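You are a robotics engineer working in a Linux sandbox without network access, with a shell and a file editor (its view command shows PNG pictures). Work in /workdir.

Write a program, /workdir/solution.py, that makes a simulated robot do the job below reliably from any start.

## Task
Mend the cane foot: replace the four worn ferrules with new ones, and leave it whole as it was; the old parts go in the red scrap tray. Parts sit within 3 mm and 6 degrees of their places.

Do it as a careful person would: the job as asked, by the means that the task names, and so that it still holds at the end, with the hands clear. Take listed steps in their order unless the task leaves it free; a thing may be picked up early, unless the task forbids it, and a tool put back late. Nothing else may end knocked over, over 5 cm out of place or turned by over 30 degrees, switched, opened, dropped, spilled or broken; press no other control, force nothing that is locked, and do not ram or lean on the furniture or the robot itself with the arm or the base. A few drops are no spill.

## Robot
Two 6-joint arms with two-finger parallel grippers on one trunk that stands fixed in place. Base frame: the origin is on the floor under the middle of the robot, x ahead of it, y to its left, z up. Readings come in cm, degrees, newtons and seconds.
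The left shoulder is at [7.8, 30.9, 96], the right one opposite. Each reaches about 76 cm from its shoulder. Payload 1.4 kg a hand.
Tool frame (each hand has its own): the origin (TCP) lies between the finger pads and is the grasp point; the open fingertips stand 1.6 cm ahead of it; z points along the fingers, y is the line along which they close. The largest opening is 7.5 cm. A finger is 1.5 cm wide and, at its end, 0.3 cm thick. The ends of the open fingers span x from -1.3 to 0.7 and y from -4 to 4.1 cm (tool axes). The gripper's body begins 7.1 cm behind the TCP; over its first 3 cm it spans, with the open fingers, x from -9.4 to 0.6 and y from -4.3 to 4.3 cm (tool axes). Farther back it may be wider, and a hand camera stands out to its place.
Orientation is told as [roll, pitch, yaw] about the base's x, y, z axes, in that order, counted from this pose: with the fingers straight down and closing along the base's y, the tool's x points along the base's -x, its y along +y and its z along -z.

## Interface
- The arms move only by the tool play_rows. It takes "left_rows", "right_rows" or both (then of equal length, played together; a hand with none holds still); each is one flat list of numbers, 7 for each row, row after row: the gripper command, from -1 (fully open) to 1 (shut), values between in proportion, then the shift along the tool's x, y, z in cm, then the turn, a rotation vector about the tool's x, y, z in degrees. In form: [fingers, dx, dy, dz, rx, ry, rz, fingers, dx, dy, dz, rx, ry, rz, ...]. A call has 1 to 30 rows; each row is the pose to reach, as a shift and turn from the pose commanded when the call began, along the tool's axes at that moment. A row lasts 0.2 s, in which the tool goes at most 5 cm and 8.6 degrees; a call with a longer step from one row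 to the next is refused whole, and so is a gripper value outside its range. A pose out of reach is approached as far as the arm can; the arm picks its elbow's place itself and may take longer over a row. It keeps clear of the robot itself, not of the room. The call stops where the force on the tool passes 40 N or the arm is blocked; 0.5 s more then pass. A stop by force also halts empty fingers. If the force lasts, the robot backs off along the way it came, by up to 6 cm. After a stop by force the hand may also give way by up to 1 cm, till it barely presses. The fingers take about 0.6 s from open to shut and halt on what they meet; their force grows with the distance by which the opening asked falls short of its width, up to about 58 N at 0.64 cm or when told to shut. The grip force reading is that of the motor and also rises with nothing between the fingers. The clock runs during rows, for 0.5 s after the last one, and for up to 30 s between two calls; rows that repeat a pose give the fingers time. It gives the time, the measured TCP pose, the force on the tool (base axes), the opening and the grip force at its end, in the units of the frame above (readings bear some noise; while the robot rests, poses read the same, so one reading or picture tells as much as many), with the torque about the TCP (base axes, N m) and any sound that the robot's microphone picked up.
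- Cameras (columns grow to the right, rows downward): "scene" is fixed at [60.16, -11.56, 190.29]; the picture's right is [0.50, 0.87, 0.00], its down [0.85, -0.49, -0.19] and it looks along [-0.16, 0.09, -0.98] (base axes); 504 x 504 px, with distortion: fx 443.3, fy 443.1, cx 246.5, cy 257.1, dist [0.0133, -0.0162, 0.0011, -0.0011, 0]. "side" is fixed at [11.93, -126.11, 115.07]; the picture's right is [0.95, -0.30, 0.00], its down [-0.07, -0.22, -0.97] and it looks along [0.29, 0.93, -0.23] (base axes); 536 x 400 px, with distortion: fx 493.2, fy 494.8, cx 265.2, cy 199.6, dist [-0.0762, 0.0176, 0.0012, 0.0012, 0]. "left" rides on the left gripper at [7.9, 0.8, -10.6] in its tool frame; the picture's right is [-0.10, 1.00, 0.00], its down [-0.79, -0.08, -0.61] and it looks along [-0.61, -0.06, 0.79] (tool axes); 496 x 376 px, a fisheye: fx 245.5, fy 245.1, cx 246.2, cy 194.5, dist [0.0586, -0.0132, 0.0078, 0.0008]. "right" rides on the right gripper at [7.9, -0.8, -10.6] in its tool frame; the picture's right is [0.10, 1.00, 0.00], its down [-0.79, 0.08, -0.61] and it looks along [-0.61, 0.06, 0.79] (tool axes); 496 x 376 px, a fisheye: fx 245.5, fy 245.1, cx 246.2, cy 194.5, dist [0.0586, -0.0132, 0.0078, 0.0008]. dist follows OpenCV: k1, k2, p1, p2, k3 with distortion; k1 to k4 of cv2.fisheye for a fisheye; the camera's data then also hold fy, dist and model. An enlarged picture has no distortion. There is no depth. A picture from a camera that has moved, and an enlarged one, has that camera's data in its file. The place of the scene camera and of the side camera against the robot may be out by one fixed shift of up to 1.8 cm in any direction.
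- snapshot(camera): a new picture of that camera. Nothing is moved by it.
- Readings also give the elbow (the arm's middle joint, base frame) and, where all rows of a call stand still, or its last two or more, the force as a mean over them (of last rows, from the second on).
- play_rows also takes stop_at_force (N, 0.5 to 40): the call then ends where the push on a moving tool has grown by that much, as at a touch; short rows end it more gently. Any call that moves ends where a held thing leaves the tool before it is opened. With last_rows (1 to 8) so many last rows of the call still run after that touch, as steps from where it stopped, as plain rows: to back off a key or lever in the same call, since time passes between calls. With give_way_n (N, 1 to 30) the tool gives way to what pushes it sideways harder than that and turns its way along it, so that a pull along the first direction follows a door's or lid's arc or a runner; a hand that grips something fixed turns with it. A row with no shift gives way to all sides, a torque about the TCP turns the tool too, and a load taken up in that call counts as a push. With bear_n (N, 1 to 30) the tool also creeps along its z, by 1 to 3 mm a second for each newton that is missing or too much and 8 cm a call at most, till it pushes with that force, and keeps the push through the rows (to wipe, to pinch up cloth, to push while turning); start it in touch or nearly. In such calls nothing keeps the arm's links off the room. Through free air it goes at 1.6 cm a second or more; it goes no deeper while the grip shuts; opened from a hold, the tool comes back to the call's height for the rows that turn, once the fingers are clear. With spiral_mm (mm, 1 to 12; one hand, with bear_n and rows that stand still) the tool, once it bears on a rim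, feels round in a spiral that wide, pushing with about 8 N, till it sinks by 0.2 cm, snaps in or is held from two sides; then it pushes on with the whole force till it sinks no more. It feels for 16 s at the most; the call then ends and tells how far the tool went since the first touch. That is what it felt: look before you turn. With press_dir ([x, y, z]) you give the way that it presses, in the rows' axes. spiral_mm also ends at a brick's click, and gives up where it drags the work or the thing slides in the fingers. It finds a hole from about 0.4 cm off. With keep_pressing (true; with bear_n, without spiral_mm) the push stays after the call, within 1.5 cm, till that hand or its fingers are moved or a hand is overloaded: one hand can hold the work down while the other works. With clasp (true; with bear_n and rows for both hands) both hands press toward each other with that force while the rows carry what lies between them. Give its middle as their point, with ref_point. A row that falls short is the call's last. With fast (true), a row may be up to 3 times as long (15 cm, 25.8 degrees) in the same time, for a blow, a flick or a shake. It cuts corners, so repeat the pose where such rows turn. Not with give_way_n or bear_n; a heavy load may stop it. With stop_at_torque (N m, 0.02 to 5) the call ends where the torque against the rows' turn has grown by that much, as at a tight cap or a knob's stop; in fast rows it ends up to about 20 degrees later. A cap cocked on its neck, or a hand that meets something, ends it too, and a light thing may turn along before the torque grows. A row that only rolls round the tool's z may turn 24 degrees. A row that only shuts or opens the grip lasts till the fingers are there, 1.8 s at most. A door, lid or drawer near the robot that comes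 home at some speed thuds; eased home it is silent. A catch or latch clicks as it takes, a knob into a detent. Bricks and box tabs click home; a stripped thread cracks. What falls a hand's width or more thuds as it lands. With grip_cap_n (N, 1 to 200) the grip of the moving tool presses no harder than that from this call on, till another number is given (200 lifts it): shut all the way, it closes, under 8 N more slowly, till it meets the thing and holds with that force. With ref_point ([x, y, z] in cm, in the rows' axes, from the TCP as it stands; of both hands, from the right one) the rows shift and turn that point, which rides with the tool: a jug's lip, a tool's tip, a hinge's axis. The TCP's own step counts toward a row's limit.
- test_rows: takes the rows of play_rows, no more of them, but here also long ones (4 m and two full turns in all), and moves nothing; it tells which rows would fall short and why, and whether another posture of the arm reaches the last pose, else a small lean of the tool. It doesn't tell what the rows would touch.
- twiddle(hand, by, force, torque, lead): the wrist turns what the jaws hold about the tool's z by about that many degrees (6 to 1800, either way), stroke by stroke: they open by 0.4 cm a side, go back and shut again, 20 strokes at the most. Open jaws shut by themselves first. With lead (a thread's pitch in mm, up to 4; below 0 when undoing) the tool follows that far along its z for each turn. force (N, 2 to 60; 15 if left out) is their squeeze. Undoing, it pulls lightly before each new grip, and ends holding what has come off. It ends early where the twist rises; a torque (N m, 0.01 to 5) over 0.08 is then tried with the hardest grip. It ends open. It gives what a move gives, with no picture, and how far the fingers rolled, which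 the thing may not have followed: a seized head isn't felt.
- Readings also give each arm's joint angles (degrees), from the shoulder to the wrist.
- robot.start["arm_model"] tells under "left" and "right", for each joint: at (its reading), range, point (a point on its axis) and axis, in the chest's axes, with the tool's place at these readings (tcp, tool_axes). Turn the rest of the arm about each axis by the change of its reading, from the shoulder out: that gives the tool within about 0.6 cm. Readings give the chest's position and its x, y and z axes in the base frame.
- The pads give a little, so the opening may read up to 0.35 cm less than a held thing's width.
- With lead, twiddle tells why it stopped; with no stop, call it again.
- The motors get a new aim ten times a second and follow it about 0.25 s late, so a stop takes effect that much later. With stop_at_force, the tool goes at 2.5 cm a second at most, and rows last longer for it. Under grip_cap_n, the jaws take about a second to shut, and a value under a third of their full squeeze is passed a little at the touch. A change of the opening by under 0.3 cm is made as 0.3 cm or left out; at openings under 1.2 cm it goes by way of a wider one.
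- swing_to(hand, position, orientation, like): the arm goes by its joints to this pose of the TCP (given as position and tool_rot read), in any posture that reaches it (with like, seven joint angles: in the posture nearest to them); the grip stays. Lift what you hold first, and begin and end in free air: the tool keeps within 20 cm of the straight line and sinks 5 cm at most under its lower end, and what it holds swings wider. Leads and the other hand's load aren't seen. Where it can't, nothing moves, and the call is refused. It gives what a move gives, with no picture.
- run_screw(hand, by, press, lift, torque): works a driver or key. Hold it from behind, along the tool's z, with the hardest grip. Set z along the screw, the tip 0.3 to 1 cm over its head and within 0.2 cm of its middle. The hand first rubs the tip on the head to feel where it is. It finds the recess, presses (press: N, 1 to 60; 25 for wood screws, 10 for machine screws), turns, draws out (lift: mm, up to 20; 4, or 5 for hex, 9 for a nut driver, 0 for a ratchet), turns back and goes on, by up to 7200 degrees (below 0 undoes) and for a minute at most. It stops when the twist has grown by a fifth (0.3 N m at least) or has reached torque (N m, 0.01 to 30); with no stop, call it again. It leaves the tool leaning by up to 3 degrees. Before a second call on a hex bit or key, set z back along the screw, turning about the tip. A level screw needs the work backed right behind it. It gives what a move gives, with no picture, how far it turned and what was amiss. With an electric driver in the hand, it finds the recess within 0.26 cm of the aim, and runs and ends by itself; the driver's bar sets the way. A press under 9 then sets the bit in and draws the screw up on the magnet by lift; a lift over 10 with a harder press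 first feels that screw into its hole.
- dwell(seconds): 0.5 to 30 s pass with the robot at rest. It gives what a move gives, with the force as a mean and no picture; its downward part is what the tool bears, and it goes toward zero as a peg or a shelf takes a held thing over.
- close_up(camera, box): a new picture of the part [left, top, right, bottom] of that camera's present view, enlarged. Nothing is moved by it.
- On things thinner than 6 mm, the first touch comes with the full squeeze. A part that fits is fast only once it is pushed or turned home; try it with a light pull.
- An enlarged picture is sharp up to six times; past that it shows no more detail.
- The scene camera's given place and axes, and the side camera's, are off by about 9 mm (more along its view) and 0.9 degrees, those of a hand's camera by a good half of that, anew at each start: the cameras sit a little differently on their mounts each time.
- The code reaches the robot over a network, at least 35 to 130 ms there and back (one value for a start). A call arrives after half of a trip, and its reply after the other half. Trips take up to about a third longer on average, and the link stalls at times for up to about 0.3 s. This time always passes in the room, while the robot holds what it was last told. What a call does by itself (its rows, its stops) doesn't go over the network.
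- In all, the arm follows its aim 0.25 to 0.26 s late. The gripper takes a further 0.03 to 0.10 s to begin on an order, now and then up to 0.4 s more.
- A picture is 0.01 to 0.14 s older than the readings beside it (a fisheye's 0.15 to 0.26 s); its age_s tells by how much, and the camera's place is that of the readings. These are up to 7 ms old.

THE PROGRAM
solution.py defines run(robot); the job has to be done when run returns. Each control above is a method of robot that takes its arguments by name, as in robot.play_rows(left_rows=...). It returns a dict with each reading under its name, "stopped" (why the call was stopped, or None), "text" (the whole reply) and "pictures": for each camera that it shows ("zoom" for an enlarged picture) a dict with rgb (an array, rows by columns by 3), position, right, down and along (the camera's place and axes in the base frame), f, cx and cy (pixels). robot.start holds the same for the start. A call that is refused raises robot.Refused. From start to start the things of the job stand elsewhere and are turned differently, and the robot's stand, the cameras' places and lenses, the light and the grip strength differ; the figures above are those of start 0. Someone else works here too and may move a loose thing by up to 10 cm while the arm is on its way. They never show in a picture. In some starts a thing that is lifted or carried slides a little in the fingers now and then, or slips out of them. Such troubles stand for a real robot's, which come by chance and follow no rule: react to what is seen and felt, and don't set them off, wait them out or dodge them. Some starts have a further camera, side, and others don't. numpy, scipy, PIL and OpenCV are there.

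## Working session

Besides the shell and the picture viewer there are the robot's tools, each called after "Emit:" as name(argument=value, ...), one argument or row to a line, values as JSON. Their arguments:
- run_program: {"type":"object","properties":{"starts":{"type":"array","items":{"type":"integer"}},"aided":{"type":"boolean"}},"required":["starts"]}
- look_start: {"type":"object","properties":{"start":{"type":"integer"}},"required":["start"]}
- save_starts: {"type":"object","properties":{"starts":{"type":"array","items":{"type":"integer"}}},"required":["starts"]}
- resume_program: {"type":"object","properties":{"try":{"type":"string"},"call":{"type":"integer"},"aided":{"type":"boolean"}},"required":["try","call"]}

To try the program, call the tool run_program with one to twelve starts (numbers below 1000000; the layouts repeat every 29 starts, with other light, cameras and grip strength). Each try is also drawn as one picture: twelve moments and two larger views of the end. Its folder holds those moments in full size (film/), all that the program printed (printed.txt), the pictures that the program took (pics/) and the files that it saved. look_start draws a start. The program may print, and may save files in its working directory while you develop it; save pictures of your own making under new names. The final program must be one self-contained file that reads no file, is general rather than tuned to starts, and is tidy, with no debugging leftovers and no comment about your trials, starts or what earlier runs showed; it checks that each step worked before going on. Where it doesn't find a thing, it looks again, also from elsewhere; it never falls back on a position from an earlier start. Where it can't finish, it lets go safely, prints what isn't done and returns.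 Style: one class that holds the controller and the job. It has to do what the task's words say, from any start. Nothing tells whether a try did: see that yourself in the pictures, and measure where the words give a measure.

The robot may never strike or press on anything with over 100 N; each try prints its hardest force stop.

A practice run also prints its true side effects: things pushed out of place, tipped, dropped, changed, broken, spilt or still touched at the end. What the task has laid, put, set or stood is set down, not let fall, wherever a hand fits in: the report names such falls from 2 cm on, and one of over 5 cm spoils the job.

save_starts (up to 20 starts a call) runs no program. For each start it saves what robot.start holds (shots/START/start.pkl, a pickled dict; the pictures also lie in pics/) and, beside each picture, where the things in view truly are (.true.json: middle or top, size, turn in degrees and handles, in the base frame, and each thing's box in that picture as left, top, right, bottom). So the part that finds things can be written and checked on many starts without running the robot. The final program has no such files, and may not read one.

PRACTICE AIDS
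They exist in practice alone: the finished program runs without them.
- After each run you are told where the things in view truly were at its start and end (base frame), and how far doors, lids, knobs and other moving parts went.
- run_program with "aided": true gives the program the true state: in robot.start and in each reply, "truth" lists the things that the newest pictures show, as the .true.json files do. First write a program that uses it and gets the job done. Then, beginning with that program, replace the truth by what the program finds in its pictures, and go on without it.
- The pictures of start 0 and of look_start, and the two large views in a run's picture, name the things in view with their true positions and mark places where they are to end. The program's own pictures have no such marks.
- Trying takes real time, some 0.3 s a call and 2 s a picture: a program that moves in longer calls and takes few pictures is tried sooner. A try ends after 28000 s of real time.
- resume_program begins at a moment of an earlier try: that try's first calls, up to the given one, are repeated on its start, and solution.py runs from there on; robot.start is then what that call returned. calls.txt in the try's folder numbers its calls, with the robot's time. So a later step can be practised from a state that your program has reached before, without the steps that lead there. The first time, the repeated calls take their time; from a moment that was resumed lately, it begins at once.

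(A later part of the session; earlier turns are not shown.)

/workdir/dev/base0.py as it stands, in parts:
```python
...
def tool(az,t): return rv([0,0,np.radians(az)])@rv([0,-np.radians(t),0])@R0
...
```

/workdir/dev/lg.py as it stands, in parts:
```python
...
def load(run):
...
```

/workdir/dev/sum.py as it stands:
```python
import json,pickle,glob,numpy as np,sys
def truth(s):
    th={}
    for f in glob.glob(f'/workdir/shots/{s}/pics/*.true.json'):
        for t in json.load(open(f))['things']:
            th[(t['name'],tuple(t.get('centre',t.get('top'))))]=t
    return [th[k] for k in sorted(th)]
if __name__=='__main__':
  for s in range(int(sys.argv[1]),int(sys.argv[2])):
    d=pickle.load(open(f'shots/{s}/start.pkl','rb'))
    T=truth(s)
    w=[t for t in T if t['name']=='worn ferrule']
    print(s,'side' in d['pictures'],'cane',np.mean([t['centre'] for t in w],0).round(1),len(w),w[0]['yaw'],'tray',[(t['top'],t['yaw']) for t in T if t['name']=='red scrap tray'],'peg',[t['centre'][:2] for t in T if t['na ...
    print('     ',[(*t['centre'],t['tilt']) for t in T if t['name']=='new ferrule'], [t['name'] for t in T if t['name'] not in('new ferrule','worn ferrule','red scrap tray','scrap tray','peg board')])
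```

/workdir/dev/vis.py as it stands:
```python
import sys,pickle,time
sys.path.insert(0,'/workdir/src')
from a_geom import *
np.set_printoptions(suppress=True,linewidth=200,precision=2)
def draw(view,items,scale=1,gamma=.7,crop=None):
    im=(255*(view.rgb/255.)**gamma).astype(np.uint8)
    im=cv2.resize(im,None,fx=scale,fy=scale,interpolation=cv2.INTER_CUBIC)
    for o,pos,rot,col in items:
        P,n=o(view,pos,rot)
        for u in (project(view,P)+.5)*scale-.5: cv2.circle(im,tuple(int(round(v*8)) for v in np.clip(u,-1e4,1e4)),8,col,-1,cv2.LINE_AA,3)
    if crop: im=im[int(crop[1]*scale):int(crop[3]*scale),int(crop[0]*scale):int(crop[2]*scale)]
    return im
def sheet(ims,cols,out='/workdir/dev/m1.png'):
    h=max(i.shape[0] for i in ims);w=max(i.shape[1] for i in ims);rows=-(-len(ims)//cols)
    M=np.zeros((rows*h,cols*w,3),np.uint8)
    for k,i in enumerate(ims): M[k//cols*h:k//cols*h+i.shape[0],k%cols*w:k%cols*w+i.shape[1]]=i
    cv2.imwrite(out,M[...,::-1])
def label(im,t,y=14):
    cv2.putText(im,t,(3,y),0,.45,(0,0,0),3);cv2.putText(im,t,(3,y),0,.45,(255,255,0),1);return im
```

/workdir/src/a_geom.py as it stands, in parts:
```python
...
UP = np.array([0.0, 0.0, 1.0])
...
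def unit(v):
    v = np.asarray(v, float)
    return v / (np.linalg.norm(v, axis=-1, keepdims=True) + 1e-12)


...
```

View /workdir/dev/m1.png

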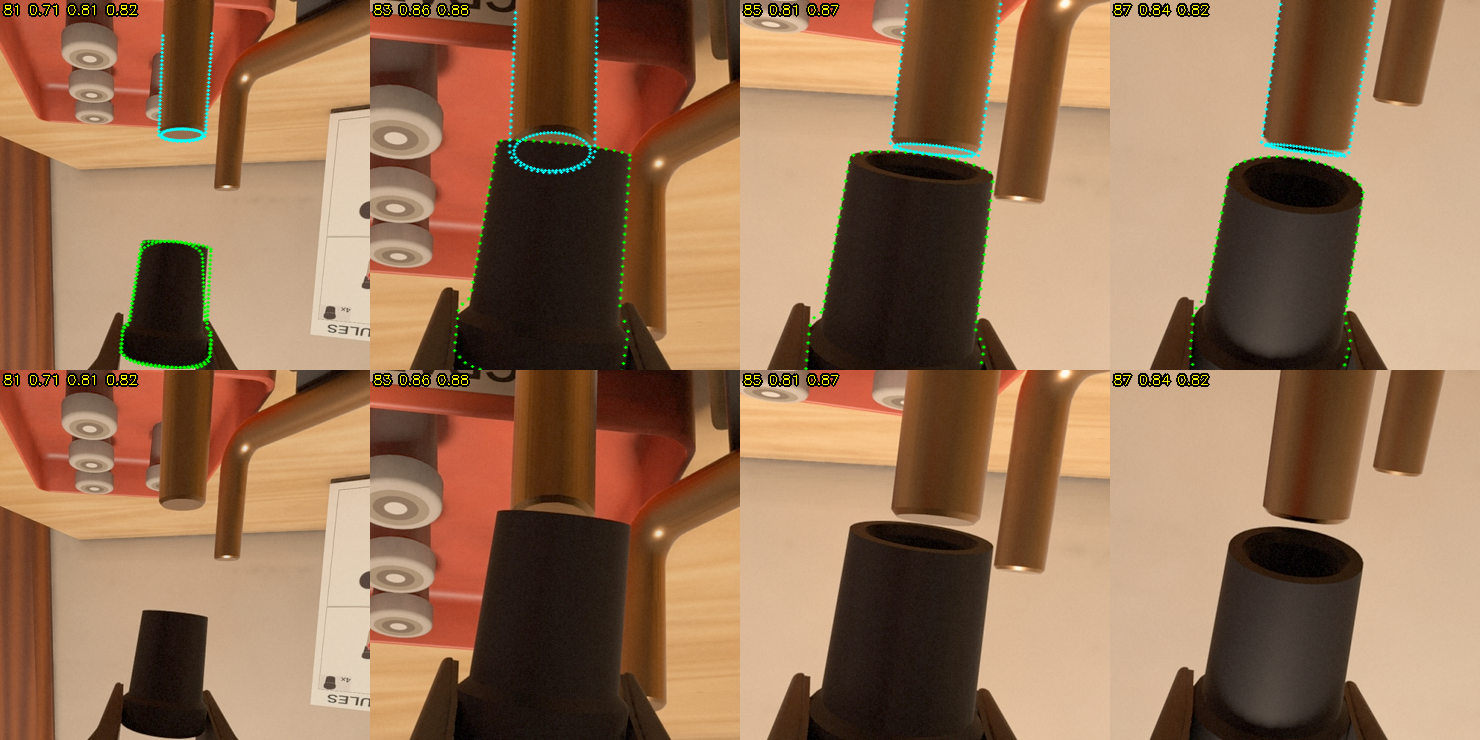

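```bash
cd /workdir && awk '/^put_on/{c++; p=1} /^Trouble|^press_home/{if(p)print; p=0} p&&(c==2||c==3)' runs/010_start12/printed.txt | cut -c1-125; echo =====16;  awk '/^put_on/{c++; p=1} /^Trouble|^press_home/{if(p)print; p=0} p&&(c==1||c==3)' runs/010_start16/printed.txt | cut -c1-125
```

```text
Trouble: a ferrule has swung round in the fingers
put_on #106 t200 [ 42.59 -31.79  84.14]
    107 t205 r at [ 41.66 -31.42  92.14] t 65 az -22 miss [-0.04  0.    0.36] F [5.0, -0.1, 0.0] w 2.92
      fit#108 ferrule 0.70 at [ 43.23 -31.88  90.47] d [ 0.94 -0.15 -0.29] axis [-0.01 -0.02  1.  ]
      fit#108 ferrule 0.80 at [ 42.92 -31.76  90.42] d [ 0.19  0.15 -0.43] axis [-0.38  0.12  0.92]
      fit#108 rod 0.81 at [ 42.91 -32.05  84.7 ] d [ 0.54 -0.35 -0.27] axis [0.05 0.04 1.  ]
    109 t210 r at [ 42.64 -32.02  89.18] t 40 az -23 miss [ 0.09 -0.1  -0.26] F [0.3, 0.1, 3.5] w 2.92
      fit#110 ferrule 0.73 at [ 43.37 -32.27  86.58] d [ 0.33 -0.12 -0.42] axis [ 0.37 -0.12  0.92]
      fit#110 rod 0.84 at [ 42.76 -32.05  84.56] d [-0.15 -0.   -0.13] axis [0.08 0.04 1.  ]
    111 t214 r at [ 41.24 -31.42  88.96] t 60 az -23 miss [-0.09 -0.03 -0.33] F [0.9, 0.7, 3.4] w 2.92
      fit#112 ferrule 0.84 at [ 42.62 -31.96  86.89] d [-0.12  0.05  0.04] axis [ 0.17 -0.01  0.99]
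      fit#112 rod 0.88 at [ 42.86 -32.02  84.73] d [0.1  0.03 0.17] axis [0.04 0.04 1.  ]
    113 t217 r at [ 41.22 -31.33  89.06] t 68 az -23 miss [-0.06 -0.01 -0.14] F [-0.2, 1.6, 3.8] w 2.92
      fit#114 ferrule 0.85 at [ 42.82 -31.95  87.2 ] d [-0.01  0.    0.01] axis [0.05 0.04 1.  ]
      fit#114 rod 0.95 at [ 42.91 -32.03  84.66] d [ 0.05 -0.01 -0.07] axis [0.08 0.03 1.  ]
    115 t220 r at [ 41.27 -31.25  89.08] t 68 az -23 miss [-0.1   0.09 -0.06] F [-0.2, 1.9, 2.9] w 2.92
      fit#116 ferrule 0.85 at [ 42.9  -31.86  87.23] d [ 0.01 -0.   -0.  ] axis [0.05 0.04 1.  ]
      fit#116 rod 0.96 at [ 42.95 -32.02  84.67] d [0.04 0.01 0.01] axis [0.08 0.03 1.  ]
    117 t222 r at [ 41.47 -31.35  89.29] t 67 az -23 miss [ 0.02 -0.    0.12] F [-0.2, 0.4, 3.6] w 2.92
      fit#118 ferrule 0.84 at [ 43.08 -31.98  87.4 ] d [ 0.01 -0.   -0.  ] axis [0.07 0.03 1.  ]
      fit#118 rod 0.95 at [ 42.97 -32.06  84.64] d [ 0.02 -0.04 -0.03] axis [0.11 0.02 0.99]
    119 t224 r at [ 41.94 -31.57  88.58] t 69 az -23 miss [ 0.47 -0.22  0.95] F [-1.9, 1.7, 5.8] w 2.92 touch
      fit#120 ferrule 0.70 at [ 43.38 -32.09  86.83] d [-0.25  0.1   0.06] axis [ 0.2  -0.03  0.98]
      fit#120 ferrule 0.62 at [ 43.59 -32.16  86.84] d [-0.59  0.22 -0.41] axis [-0.13  0.1   0.99]
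      fit#120 ferrule 0.70 at [ 43.38 -32.09  86.84] d [ 0.4  -0.17  0.33] axis [ 0.21 -0.04  0.98]
      fit#120 ferrule 0.55 at [ 43.5  -32.13  86.88] d [-1.03  0.37 -1.04] axis [-0.39  0.19  0.9 ]
      fit#120 ferrule 0.60 at [ 43.52 -32.14  86.91] d [ 1.24 -0.52  0.41] axis [ 0.49 -0.13  0.86]
    121 t226 r at [ 42.02 -31.72  91.04] t 70 az -24 miss [ 0.08 -0.15  0.46] F [-0.2, 1.5, -3.9] w 2.92 touch
    122 t229 r at [ 41.46 -31.43  88.56] t 77 az -23 miss [ 0.01 -0.04 -0.22] F [0.3, 1.4, 5.3] w 2.92
      fit#123 ferrule 0.81 at [ 43.14 -32.02  87.1 ] d [ 0.02 -0.    0.01] axis [0.09 0.02 1.  ]
      fit#123 rod 0.87 at [ 42.86 -31.89  84.71] d [-0.1   0.17  0.07] axis [-0.03  0.05  1.  ]
Trouble: a ferrule has swung round in the fingers
put_on #144 t264 [ 42.59 -31.79  84.14]
    145 t269 r at [ 41.73 -31.38  91.99] t 65 az -22 miss [0.03 0.04 0.21] F [4.9, -0.6, -0.5] w 2.96
      fit#146 ferrule 0.68 at [ 42.47 -31.54  90.18] d [ 0.13  0.15 -0.43] axis [-0.02 -0.01  1.  ]
      fit#146 ferrule 0.82 at [ 42.98 -31.74  90.33] d [ 0.2   0.13 -0.37] axis [-0.36  0.13  0.92]
      fit#146 rod 0.81 at [ 42.89 -32.04  84.69] d [ 0.53 -0.34 -0.28] axis [0.06 0.04 1.  ]
    147 t274 r at [ 42.46 -31.91  89.22] t 41 az -23 miss [-0.   -0.03 -0.15] F [0.9, 1.5, 4.0] w 2.96
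      fit#148 ferrule 0.81 at [ 43.32 -32.22  86.69] d [ 0.42 -0.15 -0.44] axis [ 0.35 -0.11  0.93]
      fit#148 rod 0.79 at [ 42.76 -32.05  84.56] d [-0.13 -0.01 -0.13] axis [0.08 0.04 1.  ]
    149 t278 r at [ 41.17 -31.45  89.04] t 60 az -23 miss [-0.08 -0.08 -0.19] F [-0.3, 1.6, 3.5] w 2.96
      fit#150 ferrule 0.85 at [ 42.69 -32.02  87.02] d [-0.08  0.04  0.03] axis [0.1  0.02 0.99]
      fit#150 rod 0.77 at [ 42.87 -32.02  84.68] d [0.11 0.03 0.12] axis [0.06 0.04 1.  ]
    151 t280 r at [ 41.34 -31.35  89.24] t 63 az -23 miss [-0.01 -0.02 -0.  ] F [0.3, 1.8, 3.8] w 2.96
      fit#152 ferrule 0.86 at [ 42.91 -31.97  87.28] d [-0.01  0.    0.  ] axis [0.06 0.04 1.  ]
      fit#152 rod 0.89 at [ 42.99 -32.09  84.6 ] d [ 0.12 -0.06 -0.08] axis [0.16 0.01 0.99]
    153 t283 r at [ 41.43 -31.41  89.08] t 63 az -22 miss [-0.05 -0.01 -0.08] F [0.8, 2.0, 3.8] w 2.96
      fit#154 ferrule 0.84 at [ 43.04 -32.02  87.16] d [-0.  0. -0.] axis [0.06 0.04 1.  ]
      fit#154 rod 0.85 at [ 42.91 -32.03  84.59] d [-0.08  0.06 -0.01] axis [0.08 0.03 1.  ]
    155 t285 r at [ 41.98 -31.68  88.6 ] t 65 az -23 miss [ 0.55 -0.27  1.  ] F [-0.8, 2.0, 5.5] w 2.96 touch
      fit#156 ferrule 0.78 at [ 43.29 -32.16  86.83] d [-0.35  0.15  0.1 ] axis [ 0.24 -0.06  0.97]
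    157 t287 r at [ 41.96 -31.73  90.93] t 66 az -24 miss [-0.02 -0.05  0.33] F [-0.8, 1.2, -3.9] w 2.96 touch
    158 t289 r at [ 41.15 -31.39  88.53] t 76 az -23 miss [-0.23 -0.05 -0.13] F [0.7, 2.1, 4.2] w 2.96
      fit#159 ferrule 0.82 at [ 42.8  -31.99  87.14] d [ 0.05 -0.01  0.02] axis [0.09 0.03 1.  ]
      fit#159 rod 0.87 at [ 42.79 -31.91  84.66] d [-0.12  0.12  0.07] axis [-0.06  0.06  1.  ]
Trouble: a ferrule has swung round in the fingers
Trouble: a ferrule has swung round in the fingers
Trouble: a ferrule has swung round in the fingers
Trouble: a ferrule has swung round in the fingers
Trouble: the bare leg is not to be seen
Trouble: a ferrule has swung round in the fingers
=====16
put_on #82 t146 [ 42.85 -26.23  84.51]
    83 t152 r at [ 42.2  -26.44  92.89] t 46 az 23 miss [-0.08  0.14  0.57] F [5.4, 1.5, 0.7] w 2.94
      fit#84 ferrule 0.70 at [ 43.36 -25.94  91.05] d [ 0.5   0.22 -0.2 ] axis [-0.04 -0.02  1.  ]
      fit#84 ferrule 0.66 at [ 43.39 -25.92  91.03] d [ 0.09  0.06 -0.31] axis [-0.06 -0.02  1.  ]
      fit#84 ferrule 0.68 at [ 43.28 -25.98  91.09] d [ 0.86  0.37 -0.24] axis [-0.02 -0.    1.  ]
      fit#84 ferrule 0.50 at [ 43.33 -25.96  90.93] d [-0.36 -0.15 -0.66] axis [-0.41 -0.14  0.9 ]
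      fit#84 ferrule 0.50 at [ 42.27 -26.55  91.54] d [ 0.24 -0.05 -0.03] axis [0.57 0.3  0.76]
      fit#84 rod 0.79 at [ 42.91 -26.18  85.7 ] d [0.05 0.16 0.44] axis [-0.01 -0.02  1.  ]
    85 t155 r at [ 41.94 -26.83  89.85] t 43 az 22 miss [ 0.07 -0.17 -0.34] F [-0.1, 0.2, 3.2] w 3.06
      fit#86 ferrule 0.86 at [ 42.51 -26.55  88.14] d [-0.49 -0.19  0.25] axis [0.07 0.03 1.  ]
      fit#86 rod 0.69 at [ 42.91 -26.43  85.71] d [-0.   -0.25  0.  ] axis [0.03 0.01 1.  ]
    87 t158 r at [ 42.2  -26.64  89.71] t 47 az 23 miss [-0.07  0.11 -0.2 ] F [0.1, 1.3, 3.2] w 3.08
      fit#88 ferrule 0.76 at [ 42.75 -26.37  88.12] d [-0.08 -0.03  0.03] axis [ 0. -0.  1.]
      fit#88 rod 0.84 at [ 42.8  -26.52  85.62] d [-0.11 -0.08 -0.09] axis [-0.02 -0.02  1.  ]
    89 t161 r at [ 42.17 -26.78  89.68] t 47 az 22 miss [-0.06  0.05 -0.11] F [0.0, 1.7, 3.0] w 3.08
      fit#90 ferrule 0.80 at [ 42.77 -26.51  88.1 ] d [ 0.01  0.   -0.01] axis [-0. -0.  1.]
      fit#90 rod 0.87 at [ 42.84 -26.49  85.64] d [0.03 0.03 0.02] axis [-0.01 -0.02  1.  ]
    91 t162 r at [ 42.23 -26.81  88.2 ] t 47 az 22 miss [ 0.06 -0.03 -0.11] F [0.0, 1.3, 3.2] w 3.08 touch
      fit#92 ferrule 0.82 at [ 42.9  -26.48  86.64] d [0.06 0.03 0.01] axis [-0.07 -0.04  1.  ]
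    93 t164 r at [ 42.33 -26.8   86.87] t 47 az 22 miss [ 0.1   0.01 -0.12] F [-0.8, 0.6, 3.5] w 3.08 touch
      fit#94 ferrule 0.64 at [ 43.12 -26.35  85.2 ] d [ 0.13  0.08 -0.1 ] axis [0.04 0.02 1.  ]
      fit#94 ferrule 0.77 at [ 42.95 -26.44  85.3 ] d [-0.46 -0.18 -0.1 ] axis [-0.04 -0.03  1.  ]
    96 t168 r at [ 42.2  -26.89  90.98] t 48 az 22 miss [-0.12 -0.14  0.07] F [-0.4, 2.3, -4.9] w 4.98
press_home #96 t168 [ 42.85 -26.23  84.51]
press_home #155 t269 [42.8  -9.23 84.51]
put_on #183 t328 [ 54.85 -26.19  84.51]
    184 t335 r at [ 54.42 -26.55  92.37] t 44 az 23 miss [ 0.33  0.02 -0.16] F [8.0, 0.8, -0.3] w 3.02
      fit#185 ferrule 0.78 at [ 55.01 -26.05  90.61] d [ 0.03  0.18 -0.11] axis [-0.02 -0.08  1.  ]
      fit#185 rod 0.88 at [ 55.04 -26.17  85.56] d [0.36 0.15 0.08] axis [ 0.   -0.01  1.  ]
    186 t337 r at [ 54.75 -26.34  89.84] t 41 az 23 miss [ 0.25  0.16 -0.12] F [-0.3, 0.9, 2.6] w 3.04
      fit#187 ferrule 0.75 at [ 55.6  -25.91  87.84] d [ 0.27  0.09 -0.17] axis [ 0.09 -0.    1.  ]
      fit#187 rod 0.79 at [ 54.93 -26.44  85.34] d [-0.11 -0.27 -0.22] axis [-0.04 -0.02  1.  ]
    188 t340 r at [ 54.34 -26.4   90.57] t 48 az 23 miss [0.4  0.5  0.74] F [-2.1, 2.1, 4.5] w 2.68
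      fit#189 ferrule 0.54 at [ 55.56 -25.8   87.41] d [ 0.21  0.13 -1.3 ] axis [ 0.04 -0.04  1.  ]
      fit#189 ferrule 0.22 at [ 55.63 -25.83  87.85] d [-0.2  -0.11 -1.12] axis [-0.29 -0.13  0.95]
      fit#189 ferrule 0.46 at [ 54.39 -26.47  87.72] d [-0.42 -0.3  -0.93] axis [0.2  0.03 0.98]
      fit#189 ferrule 0.18 at [ 55.65 -25.93  88.2 ] d [-0.56 -0.39 -1.2 ] axis [-0.55 -0.25  0.8 ]
      fit#189 ferrule 0.36 at [ 53.98 -26.7   87.97] d [-0.29 -0.32 -0.82] axis [0.66 0.28 0.7 ]
      fit#189 rod 0.81 at [ 54.88 -26.51  85.33] d [-0.05 -0.07 -0.01] axis [-0.02 -0.01  1.  ]
    190 t342 r at [ 54.75 -26.63  92.07] t 48 az 23 miss [ 0.41 -0.23  0.57] F [-0.5, 1.5, -4.6] w 2.68 touch
    191 t345 r at [ 53.36 -27.14  90.6 ] t 49 az 22 miss [-0.08 -0.11 -0.44] F [-0.8, 1.3, 4.2] w 2.66
      fit#192 ferrule 0.53 at [ 54.85 -26.59  87.09] d [ 0.06  0.06 -0.41] axis [ 0.01 -0.02  1.  ]
      fit#192 ferrule 0.52 at [ 54.84 -26.6   87.09] d [-0.81 -0.35 -0.85] axis [-0.06 -0.06  1.  ]
      fit#192 ferrule 0.47 at [ 54.96 -26.55  86.99] d [ 1.13  0.5  -0.41] axis [0.09 0.   1.  ]
      fit#192 ferrule 0.07 at [ 55.86 -26.1   87.97] d [-0.44 -0.2  -0.72] axis [-0.59 -0.3   0.75]
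      fit#192 ferrule 0.34 at [ 53.04 -27.17  87.95] d [0.17 0.23 0.29] axis [0.66 0.19 0.73]
      fit#192 rod 0.65 at [ 54.92 -26.46  85.33] d [0.04 0.04 0.  ] axis [-0.01 -0.01  1.  ]
    193 t347 r at [ 53.87 -27.22  92.74] t 50 az 22 miss [ 0.51 -0.08  0.9 ] F [-0.5, 1.7, -4.2] w 2.66 touch
    194 t349 r at [ 53.14 -27.17  91.14] t 49 az 22 miss [-0.23 -0.17 -0.29] F [0.4, -0.3, 3.5] w 2.66
      fit#195 ferrule 0.52 at [ 54.77 -26.59  87.51] d [ 0.12  0.04 -0.1 ] axis [0.08 0.01 1.  ]
      fit#195 ferrule 0.54 at [ 54.76 -26.59  87.56] d [-0.87 -0.42 -0.56] axis [-0.03 -0.05  1.  ]
      fit#195 ferrule 0.51 at [ 54.78 -26.59  87.5 ] d [ 1.23  0.5  -0.01] axis [0.1  0.02 0.99]
      fit#195 ferrule 0.09 at [ 55.61 -26.09  87.91] d [-0.76 -0.32 -1.05] axis [-0.56 -0.29  0.78]
      fit#195 ferrule 0.34 at [ 52.91 -27.18  88.43] d [0.44 0.3  0.61] axis [0.65 0.19 0.73]
      fit#195 rod 0.75 at [ 54.95 -26.44  85.33] d [0.04 0.02 0.  ] axis [-0.01 -0.01  1.  ]
    196 t352 r at [ 52.89 -27.16  91.08] t 54 az 21 miss [-0.1  -0.06 -0.3 ] F [-0.1, -0.1, 3.5] w 2.66
      fit#197 ferrule 0.57 at [ 54.71 -26.56  87.72] d [-0.13 -0.06  0.09] axis [-0.07 -0.05  1.  ]
      fit#197 ferrule 0.56 at [ 54.72 -26.55  87.71] d [-1.07 -0.5  -0.56] axis [-0.09 -0.06  0.99]
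      fit#197 ferrule 0.55 at [ 54.68 -26.57  87.74] d [0.96 0.4  0.36] axis [-0.04 -0.04  1.  ]
      fit#197 ferrule 0.13 at [ 56.08 -25.7   89.03] d [-0.37 -0.05 -0.21] axis [-0.51 -0.27  0.82]
      fit#197 ferrule 0.38 at [ 53.04 -27.07  88.3 ] d [0.47 0.33 0.75] axis [0.57 0.16 0.8 ]
      fit#197 rod 0.82 at [ 55.   -26.44  85.33] d [0.05 0.   0.  ] axis [ 0.   -0.01  1.  ]
      STOP 198 stopped in row 4 (right hand): the held thing left the tool; the commanded pose is now the measured one []
    198 t355 r at [ 53.17 -27.19  89.71] t 55 az 21 miss [ 0.28 -0.03 -0.07] F [-1.7, 0.4, 1.5] w 1.35 touch
Trouble: a ferrule has slipped out of the right hand
press_home #272 t471 [ 54.85 -26.19  84.51]
```

```bash
cd /workdir && cat > dev/s1.py <<'EOF'
from lg import *
from sum import truth
np.set_printoptions(suppress=True,linewidth=200,precision=2)
for run in sys.argv[1:]:
    V,F,P=load(run);T=truth(int(run.split('start')[1])%29);legs=np.array([t['centre'] for t in T if t['name']=='worn ferrule'])
    for f in F:
        if f.kind!='rod': continue
        v=V[f.n];hs=[h for h in F if h.n==f.n and h.kind=='ferrule'];h=hs[0]
        for g in hs[1:]:
            if g.score>h.score+.03: h=g
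        r=[p for p in P if p[1]<f.n][-1][5];w=r[v.camera+'_gripper_width'];ff=r[v.camera+'_finger_force']
        new=[t for t in (v.truth or []) if t['name']=='new ferrule' and t['centre'][2]>84.6]
        if not new: print(f.n,'no truth');continue
        t=new[0];leg=legs[np.argmin(np.linalg.norm(legs-f.pos,axis=1))]+.8*UP
        fw=unit((f.pos-v.pos)*[1,1,0]);B=np.array([fw,np.cross(UP,fw),UP])
        print(f.n,'w %.2f ff %.1f tilt %2.0f'%(w,ff,np.degrees(np.arcsin(-v.tool[1][2,0]))),'sc %.2f %.2f'%(h.score,f.score),'err',B@((h.pos-f.pos)-(t['centre']-leg)),'true',B@(t['centre']-leg),'ttilt',t['tilt'],'ax',(B@h.axis)[:2],(B@f.axis)[:2],t['size'])
EOF
python dev/s1.py 010_start16 | head -40;  python dev/s1.py 010_start12 | head -40
```

```text
84 w 2.94 ff 3.1 tilt 46 sc 0.70 0.79 err [ 0.65 -0.13 -0.36] true [-0.14  0.17  5.7 ] ttilt 3 ax [-0.05  0.  ] [-0.02 -0.02] [3.2, 3.2, 4.0]
86 w 3.06 ff 12.8 tilt 43 sc 0.86 0.69 err [ 0.12  0.04 -0.26] true [-0.54  0.01  2.7 ] ttilt 6 ax [0.07 0.01] [ 0.03 -0.01] [3.2, 3.2, 4.0]
88 w 3.08 ff 7.0 tilt 47 sc 0.76 0.84 err [ 0.15 -0.01 -0.1 ] true [-0.14  0.17  2.6 ] ttilt 1 ax [ 0. -0.] [-0.02 -0.01] [3.2, 3.2, 4.0]
90 w 3.08 ff 7.1 tilt 47 sc 0.80 0.87 err [ 0.15  0.02 -0.13] true [-0.22 -0.01  2.6 ] ttilt 1 ax [-0. -0.] [-0.02 -0.01] [3.2, 3.2, 4.0]
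141 w 2.94 ff 4.2 tilt 45 sc 0.71 0.85 err [ 0.06 -0.14 -0.01] true [-0.28  0.51  5.1 ] ttilt 3 ax [-0.12 -0.03] [-0.   -0.03] [3.2, 3.2, 4.0]
143 w 2.94 ff 4.0 tilt 38 sc 0.90 0.67 err [ 0.2  -0.05 -0.15] true [0.29 0.29 2.8 ] ttilt 9 ax [ 0.15 -0.05] [-0.06 -0.01] [3.2, 3.2, 4.0]
145 w 3.10 ff 6.8 tilt 47 sc 0.84 0.92 err [-0.09 -0.07  0.14] true [-0.19 -0.12  2.4 ] ttilt 0 ax [-0.02 -0.02] [ 0.01 -0.02] [3.2, 3.2, 4.0]
147 w 3.10 ff 7.0 tilt 46 sc 0.85 0.82 err [-0.03 -0.06 -0.05] true [0.15 0.26 2.6 ] ttilt 1 ax [-0.01 -0.02] [-0.01 -0.02] [3.2, 3.2, 4.0]
149 w 3.10 ff 7.2 tilt 46 sc 0.83 0.93 err [-0.   -0.03 -0.07] true [-0.09  0.05  2.5 ] ttilt 1 ax [-0.01 -0.02] [-0.01 -0.02] [3.2, 3.2, 4.0]
185 w 3.02 ff 1.7 tilt 44 sc 0.78 0.88 err [-0.07 -0.05  0.05] true [0.08 0.18 5.  ] ttilt 5 ax [-0.05 -0.06] [-0.   -0.01] [3.2, 3.2, 4.0]
187 w 3.04 ff 2.1 tilt 42 sc 0.75 0.79 err [ 0.39 -0.02 -0.1 ] true [0.43 0.25 2.6 ] ttilt 6 ax [ 0.08 -0.04] [-0.04 -0.  ] [3.2, 3.2, 4.0]
189 w 2.68 ff 7.8 tilt 48 sc 0.54 0.81 err [ 0.97  0.05 -0.02] true [-0.07  0.35  2.1 ] ttilt 6 ax [ 0.02 -0.06] [-0.02 -0.01] [3.2, 3.2, 4.0]
192 w 2.66 ff 6.7 tilt 49 sc 0.53 0.65 err [ 1.14  0.03 -0.34] true [-1.25 -0.12  2.1 ] ttilt 5 ax [ 0.   -0.02] [-0.01 -0.01] [3.2, 3.2, 4.0]
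195 w 2.66 ff 6.6 tilt 49 sc 0.52 0.75 err [ 1.2  -0.02 -0.41] true [-1.43 -0.05  2.6 ] ttilt 4 ax [ 0.08 -0.02] [-0.02 -0.01] [3.2, 3.2, 4.0]
197 w 2.66 ff 6.7 tilt 55 sc 0.57 0.82 err [ 1.07 -0.03 -0.11] true [-1.39  0.03  2.5 ] ttilt 1 ax [-0.09 -0.02] [-0.   -0.01] [3.2, 3.2, 4.0]
260 w 2.94 ff 3.7 tilt 54 sc 0.57 0.84 err [ 0.7   0.02 -0.29] true [-0.6  -0.21  4.8 ] ttilt 5 ax [ 0.06 -0.02] [-0. -0.] [3.2, 3.2, 4.0]
262 w 3.04 ff 25.8 tilt 57 sc 0.74 0.83 err [ 0.07 -0.02 -0.02] true [-0.38  0.34  2.7 ] ttilt 1 ax [ 0. -0.] [-0.01 -0.01] [3.2, 3.2, 4.0]
264 w 3.10 ff 7.6 tilt 57 sc 0.76 0.87 err [ 0.02  0.03 -0.02] true [-0.03  0.14  2.4 ] ttilt 1 ax [ 0.   -0.01] [-0.01 -0.01] [3.2, 3.2, 4.0]
266 w 3.10 ff 7.3 tilt 58 sc 0.76 0.84 err [ 0.    0.01 -0.03] true [-0.14 -0.03  2.7 ] ttilt 1 ax [-0.01 -0.01] [-0.01 -0.01] [3.2, 3.2, 4.0]
81 w 2.95 ff 3.0 tilt 65 sc 0.81 0.82 err [0.72 0.4  0.19] true [-0.96 -0.27  5.7 ] ttilt 5 ax [-0.46  0.04] [0.04 0.05] [3.2, 3.2, 4.0]
83 w 2.95 ff 2.9 tilt 37 sc 0.86 0.88 err [ 0.85  0.19 -0.45] true [-0.51 -0.04  2.5 ] ttilt 26 ax [ 0.46 -0.03] [0.05 0.06] [3.2, 3.2, 4.0]
85 w 2.95 ff 2.9 tilt 61 sc 0.81 0.87 err [ 0.94  0.18 -0.02] true [-1.48 -0.29  2.4 ] ttilt 15 ax [0.31 0.03] [0.05 0.05] [3.2, 3.2, 4.0]
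87 w 2.95 ff 3.0 tilt 76 sc 0.84 0.82 err [1.   0.12 0.05] true [-1.21 -0.1   2.4 ] ttilt 11 ax [0.24 0.03] [-0.05  0.05] [3.2, 3.2, 4.0]
108 w 2.92 ff 3.4 tilt 65 sc 0.80 0.81 err [0.54 0.35 0.22] true [-0.6  -0.07  5.5 ] ttilt 6 ax [-0.4   0.01] [0.04 0.06] [3.2, 3.2, 4.0]
110 w 2.92 ff 2.7 tilt 40 sc 0.73 0.84 err [ 0.91  0.14 -0.29] true [-0.26 -0.18  2.3 ] ttilt 21 ax [ 0.39 -0.01] [0.06 0.06] [3.2, 3.2, 4.0]
112 w 2.92 ff 3.3 tilt 60 sc 0.84 0.88 err [ 1.06  0.14 -0.14] true [-1.31 -0.15  2.3 ] ttilt 7 ax [0.16 0.04] [0.03 0.05] [3.2, 3.2, 4.0]
114 w 2.92 ff 3.6 tilt 68 sc 0.85 0.95 err [1.01 0.15 0.04] true [-1.11 -0.1   2.5 ] ttilt 0 ax [0.04 0.05] [0.07 0.05] [3.2, 3.2, 4.0]
116 w 2.92 ff 3.3 tilt 68 sc 0.85 0.96 err [ 1.05  0.15 -0.05] true [-1.14 -0.01  2.6 ] ttilt 0 ax [0.04 0.05] [0.07 0.05] [3.2, 3.2, 4.0]
118 w 2.92 ff 3.6 tilt 67 sc 0.84 0.95 err [1.01 0.16 0.06] true [-0.92 -0.04  2.7 ] ttilt 1 ax [0.05 0.05] [0.1  0.05] [3.2, 3.2, 4.0]
123 w 2.92 ff 3.9 tilt 77 sc 0.81 0.87 err [1.17 0.15 0.09] true [-0.87 -0.22  2.3 ] ttilt 2 ax [0.08 0.05] [-0.04  0.04] [3.2, 3.2, 4.0]
146 w 2.96 ff 3.4 tilt 65 sc 0.82 0.81 err [0.51 0.36 0.14] true [-0.51 -0.04  5.5 ] ttilt 5 ax [-0.38  0.02] [0.04 0.06] [3.2, 3.2, 4.0]
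148 w 2.96 ff 3.5 tilt 41 sc 0.81 0.79 err [ 0.95  0.2  -0.27] true [-0.36 -0.21  2.4 ] ttilt 20 ax [ 0.37 -0.01] [0.06 0.06] [3.2, 3.2, 4.0]
150 w 2.96 ff 3.1 tilt 60 sc 0.85 0.77 err [ 1.01  0.18 -0.06] true [-1.18 -0.22  2.4 ] ttilt 3 ax [0.09 0.04] [0.04 0.05] [3.2, 3.2, 4.0]
152 w 2.96 ff 3.3 tilt 63 sc 0.86 0.89 err [ 0.91  0.16 -0.02] true [-1.02 -0.08  2.7 ] ttilt 0 ax [0.05 0.05] [0.15 0.05] [3.2, 3.2, 4.0]
154 w 2.96 ff 2.5 tilt 63 sc 0.84 0.85 err [1.02 0.17 0.08] true [-0.89 -0.14  2.5 ] ttilt 0 ax [0.05 0.05] [0.07 0.05] [3.2, 3.2, 4.0]
159 w 2.96 ff 3.8 tilt 76 sc 0.82 0.87 err [1.11 0.19 0.18] true [-1.07 -0.26  2.3 ] ttilt 1 ax [0.09 0.05] [-0.07  0.04] [3.2, 3.2, 4.0]
182 w 2.92 ff 3.6 tilt 65 sc 0.72 0.80 err [1.03 0.41 0.26] true [-0.58 -0.17  5.6 ] ttilt 5 ax [-0.   -0.01] [0.04 0.06] [3.2, 3.2, 4.0]
184 w 2.92 ff 3.8 tilt 63 sc 0.79 0.69 err [ 1.24  0.11 -0.12] true [-1.19 -0.21  2.  ] ttilt 2 ax [0.01 0.03] [0.03 0.05] [3.2, 3.2, 4.0]
187 w 2.92 ff 3.4 tilt 62 sc 0.84 0.89 err [1.07 0.23 0.04] true [-1.4  -0.18  2.5 ] ttilt 0 ax [0.04 0.06] [0.16 0.05] [3.2, 3.2, 4.0]
189 w 2.92 ff 3.9 tilt 62 sc 0.84 0.84 err [ 1.15  0.16 -0.04] true [-0.89 -0.14  2.7 ] ttilt 1 ax [0.04 0.03] [0.08 0.05] [3.2, 3.2, 4.0]
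191 w 2.92 ff 3.3 tilt 61 sc 0.86 0.86 err [ 1.06  0.17 -0.01] true [-1.11 -0.1   2.6 ] ttilt 1 ax [0.05 0.04] [0.17 0.05] [3.2, 3.2, 4.0]
193 w 2.92 ff 3.7 tilt 60 sc 0.85 0.79 err [1.16 0.19 0.03] true [-0.82 -0.03  2.7 ] ttilt 2 ax [0.07 0.03] [0.12 0.05] [3.2, 3.2, 4.0]
195 w 2.92 ff 3.8 tilt 59 sc 0.85 0.78 err [ 1.14  0.21 -0.01] true [-0.92 -0.06  2.6 ] ttilt 2 ax [0.08 0.04] [0.12 0.05] [3.2, 3.2, 4.0]
200 w 2.92 ff 3.9 tilt 73 sc 0.85 0.91 err [1.19 0.17 0.11] true [-0.99 -0.16  2.3 ] ttilt 3 ax [0.11 0.04] [-0.03  0.05] [3.2, 3.2, 4.0]
224 w 2.95 ff 3.3 tilt 65 sc 0.82 0.80 err [0.65 0.4  0.13] true [-0.41 -0.02  5.7 ] ttilt 7 ax [-0.39 -0.01] [0.04 0.06] [3.2, 3.2, 4.0]
226 w 2.95 ff 2.7 tilt 41 sc 0.80 0.83 err [ 0.84  0.2  -0.3 ] true [-0.41 -0.02  2.4 ] ttilt 21 ax [ 0.37 -0.01] [0.07 0.06] [3.2, 3.2, 4.0]
228 w 2.95 ff 3.0 tilt 60 sc 0.84 0.86 err [ 0.9   0.17 -0.1 ] true [-1.14 -0.02  2.3 ] ttilt 7 ax [0.15 0.04] [0.04 0.05] [3.2, 3.2, 4.0]
230 w 2.95 ff 3.1 tilt 65 sc 0.83 0.95 err [ 0.87  0.14 -0.  ] true [-0.99 -0.17  2.5 ] ttilt 1 ax [0.06 0.05] [0.1  0.05] [3.2, 3.2, 4.0]
232 w 2.95 ff 3.1 tilt 66 sc 0.83 0.95 err [ 0.96  0.12 -0.01] true [-0.99 -0.16  2.5 ] ttilt 1 ax [0.08 0.05] [0.1  0.05] [3.2, 3.2, 4.0]
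234 w 2.95 ff 2.7 tilt 67 sc 0.83 0.96 err [0.92 0.22 0.04] true [-0.8  -0.12  2.6 ] ttilt 1 ax [0.06 0.04] [0.09 0.05] [3.2, 3.2, 4.0]
258 w 2.92 ff 4.3 tilt 65 sc 0.80 0.82 err [0.42 0.43 0.2 ] true [-0.43 -0.33  5.5 ] ttilt 4 ax [-0.39  0.04] [0.04 0.05] [3.2, 3.2, 4.0]
260 w 2.92 ff 4.0 tilt 41 sc 0.75 0.78 err [ 0.95  0.18 -0.29] true [-0.32  0.01  2.3 ] ttilt 21 ax [ 0.38 -0.  ] [0.06 0.06] [3.2, 3.2, 4.0]
262 w 2.92 ff 3.5 tilt 61 sc 0.85 0.83 err [1.11 0.16 0.01] true [-1.53 -0.11  2.2 ] ttilt 8 ax [0.17 0.05] [0.06 0.05] [3.2, 3.2, 4.0]
264 w 2.92 ff 3.9 tilt 68 sc 0.87 0.95 err [ 1.11  0.21 -0.01] true [-0.99 -0.16  2.5 ] ttilt 1 ax [0.06 0.05] [0.06 0.05] [3.2, 3.2, 4.0]
289 w 2.96 ff 3.1 tilt 65 sc 0.80 0.81 err [0.55 0.4  0.32] true [-0.74 -0.31  5.3 ] ttilt 5 ax [-0.39  0.03] [0.04 0.06] [3.2, 3.2, 4.0]
291 w 2.96 ff 2.9 tilt 40 sc 0.76 0.81 err [ 0.9   0.19 -0.25] true [-0.48 -0.14  2.3 ] ttilt 24 ax [ 0.42 -0.02] [0.07 0.06] [3.2, 3.2, 4.0]
293 w 2.95 ff 3.4 tilt 63 sc 0.83 0.50 err [0.91 0.13 0.15] true [-1.43 -0.08  2.2 ] ttilt 9 ax [0.21 0.02] [0.03 0.05] [3.2, 3.2, 4.0]
314 w 2.92 ff 3.6 tilt 65 sc 0.78 0.80 err [0.54 0.38 0.24] true [-0.63  0.02  5.3 ] ttilt 6 ax [-0.37  0.01] [0.04 0.06] [3.2, 3.2, 4.0]
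316 w 2.92 ff 3.6 tilt 42 sc 0.74 0.72 err [ 1.    0.15 -0.34] true [-0.63  0.02  2.3 ] ttilt 21 ax [ 0.38 -0.02] [0.05 0.06] [3.2, 3.2, 4.0]
```

```bash
cd /workdir && python dev/lg.py 5 300 010_start16 84 86 141 143 145 185 187 189 260 262 010_start12 108 114 118 120 123 && echo ok; python - <<'EOF'
import sys;sys.path.insert(0,'/workdir/dev')
from lg import *
for run,lo,hi in(('010_start16',76,96),('010_start16',134,153),('010_start16',178,190),('010_start12',102,112)):
    V,F,P=load(run);print([(p[1],p[5]['right_gripper_width'],p[5]['right_finger_force']) for p in P if lo<=p[1]<=hi and p[2]=='right'])
EOF
```

```text
ok
[(77, 7.47, 0.1), (79, 4.77, 0.0), (80, 4.77, 0.0), (81, 2.94, 4.2), (82, 2.94, 4.1), (83, 2.94, 3.1), (85, 3.06, 12.8), (87, 3.08, 7.0), (89, 3.08, 7.1), (91, 3.08, 6.5), (93, 3.08, 6.2), (95, 4.98, 0.0), (96, 4.98, 0.1)]
[(135, 7.49, 0.0), (137, 4.79, 0.0), (138, 2.94, 3.9), (139, 2.94, 3.8), (140, 2.94, 4.2), (142, 2.94, 4.0), (144, 3.1, 6.8), (146, 3.1, 7.0), (148, 3.1, 7.2), (150, 3.1, 7.8), (152, 3.1, 7.7)]
[(178, 7.49, 0.0), (180, 4.79, 0.1), (181, 4.79, 0.1), (182, 3.04, 2.0), (183, 3.04, 2.1), (184, 3.02, 1.7), (186, 3.04, 2.1), (188, 2.68, 7.8), (190, 2.68, 7.4)]
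[(102, 7.45, 0.0), (104, 4.75, 0.2), (105, 2.92, 3.2), (106, 2.92, 3.3), (107, 2.92, 3.4), (109, 2.92, 2.7), (111, 2.92, 3.3)]
```

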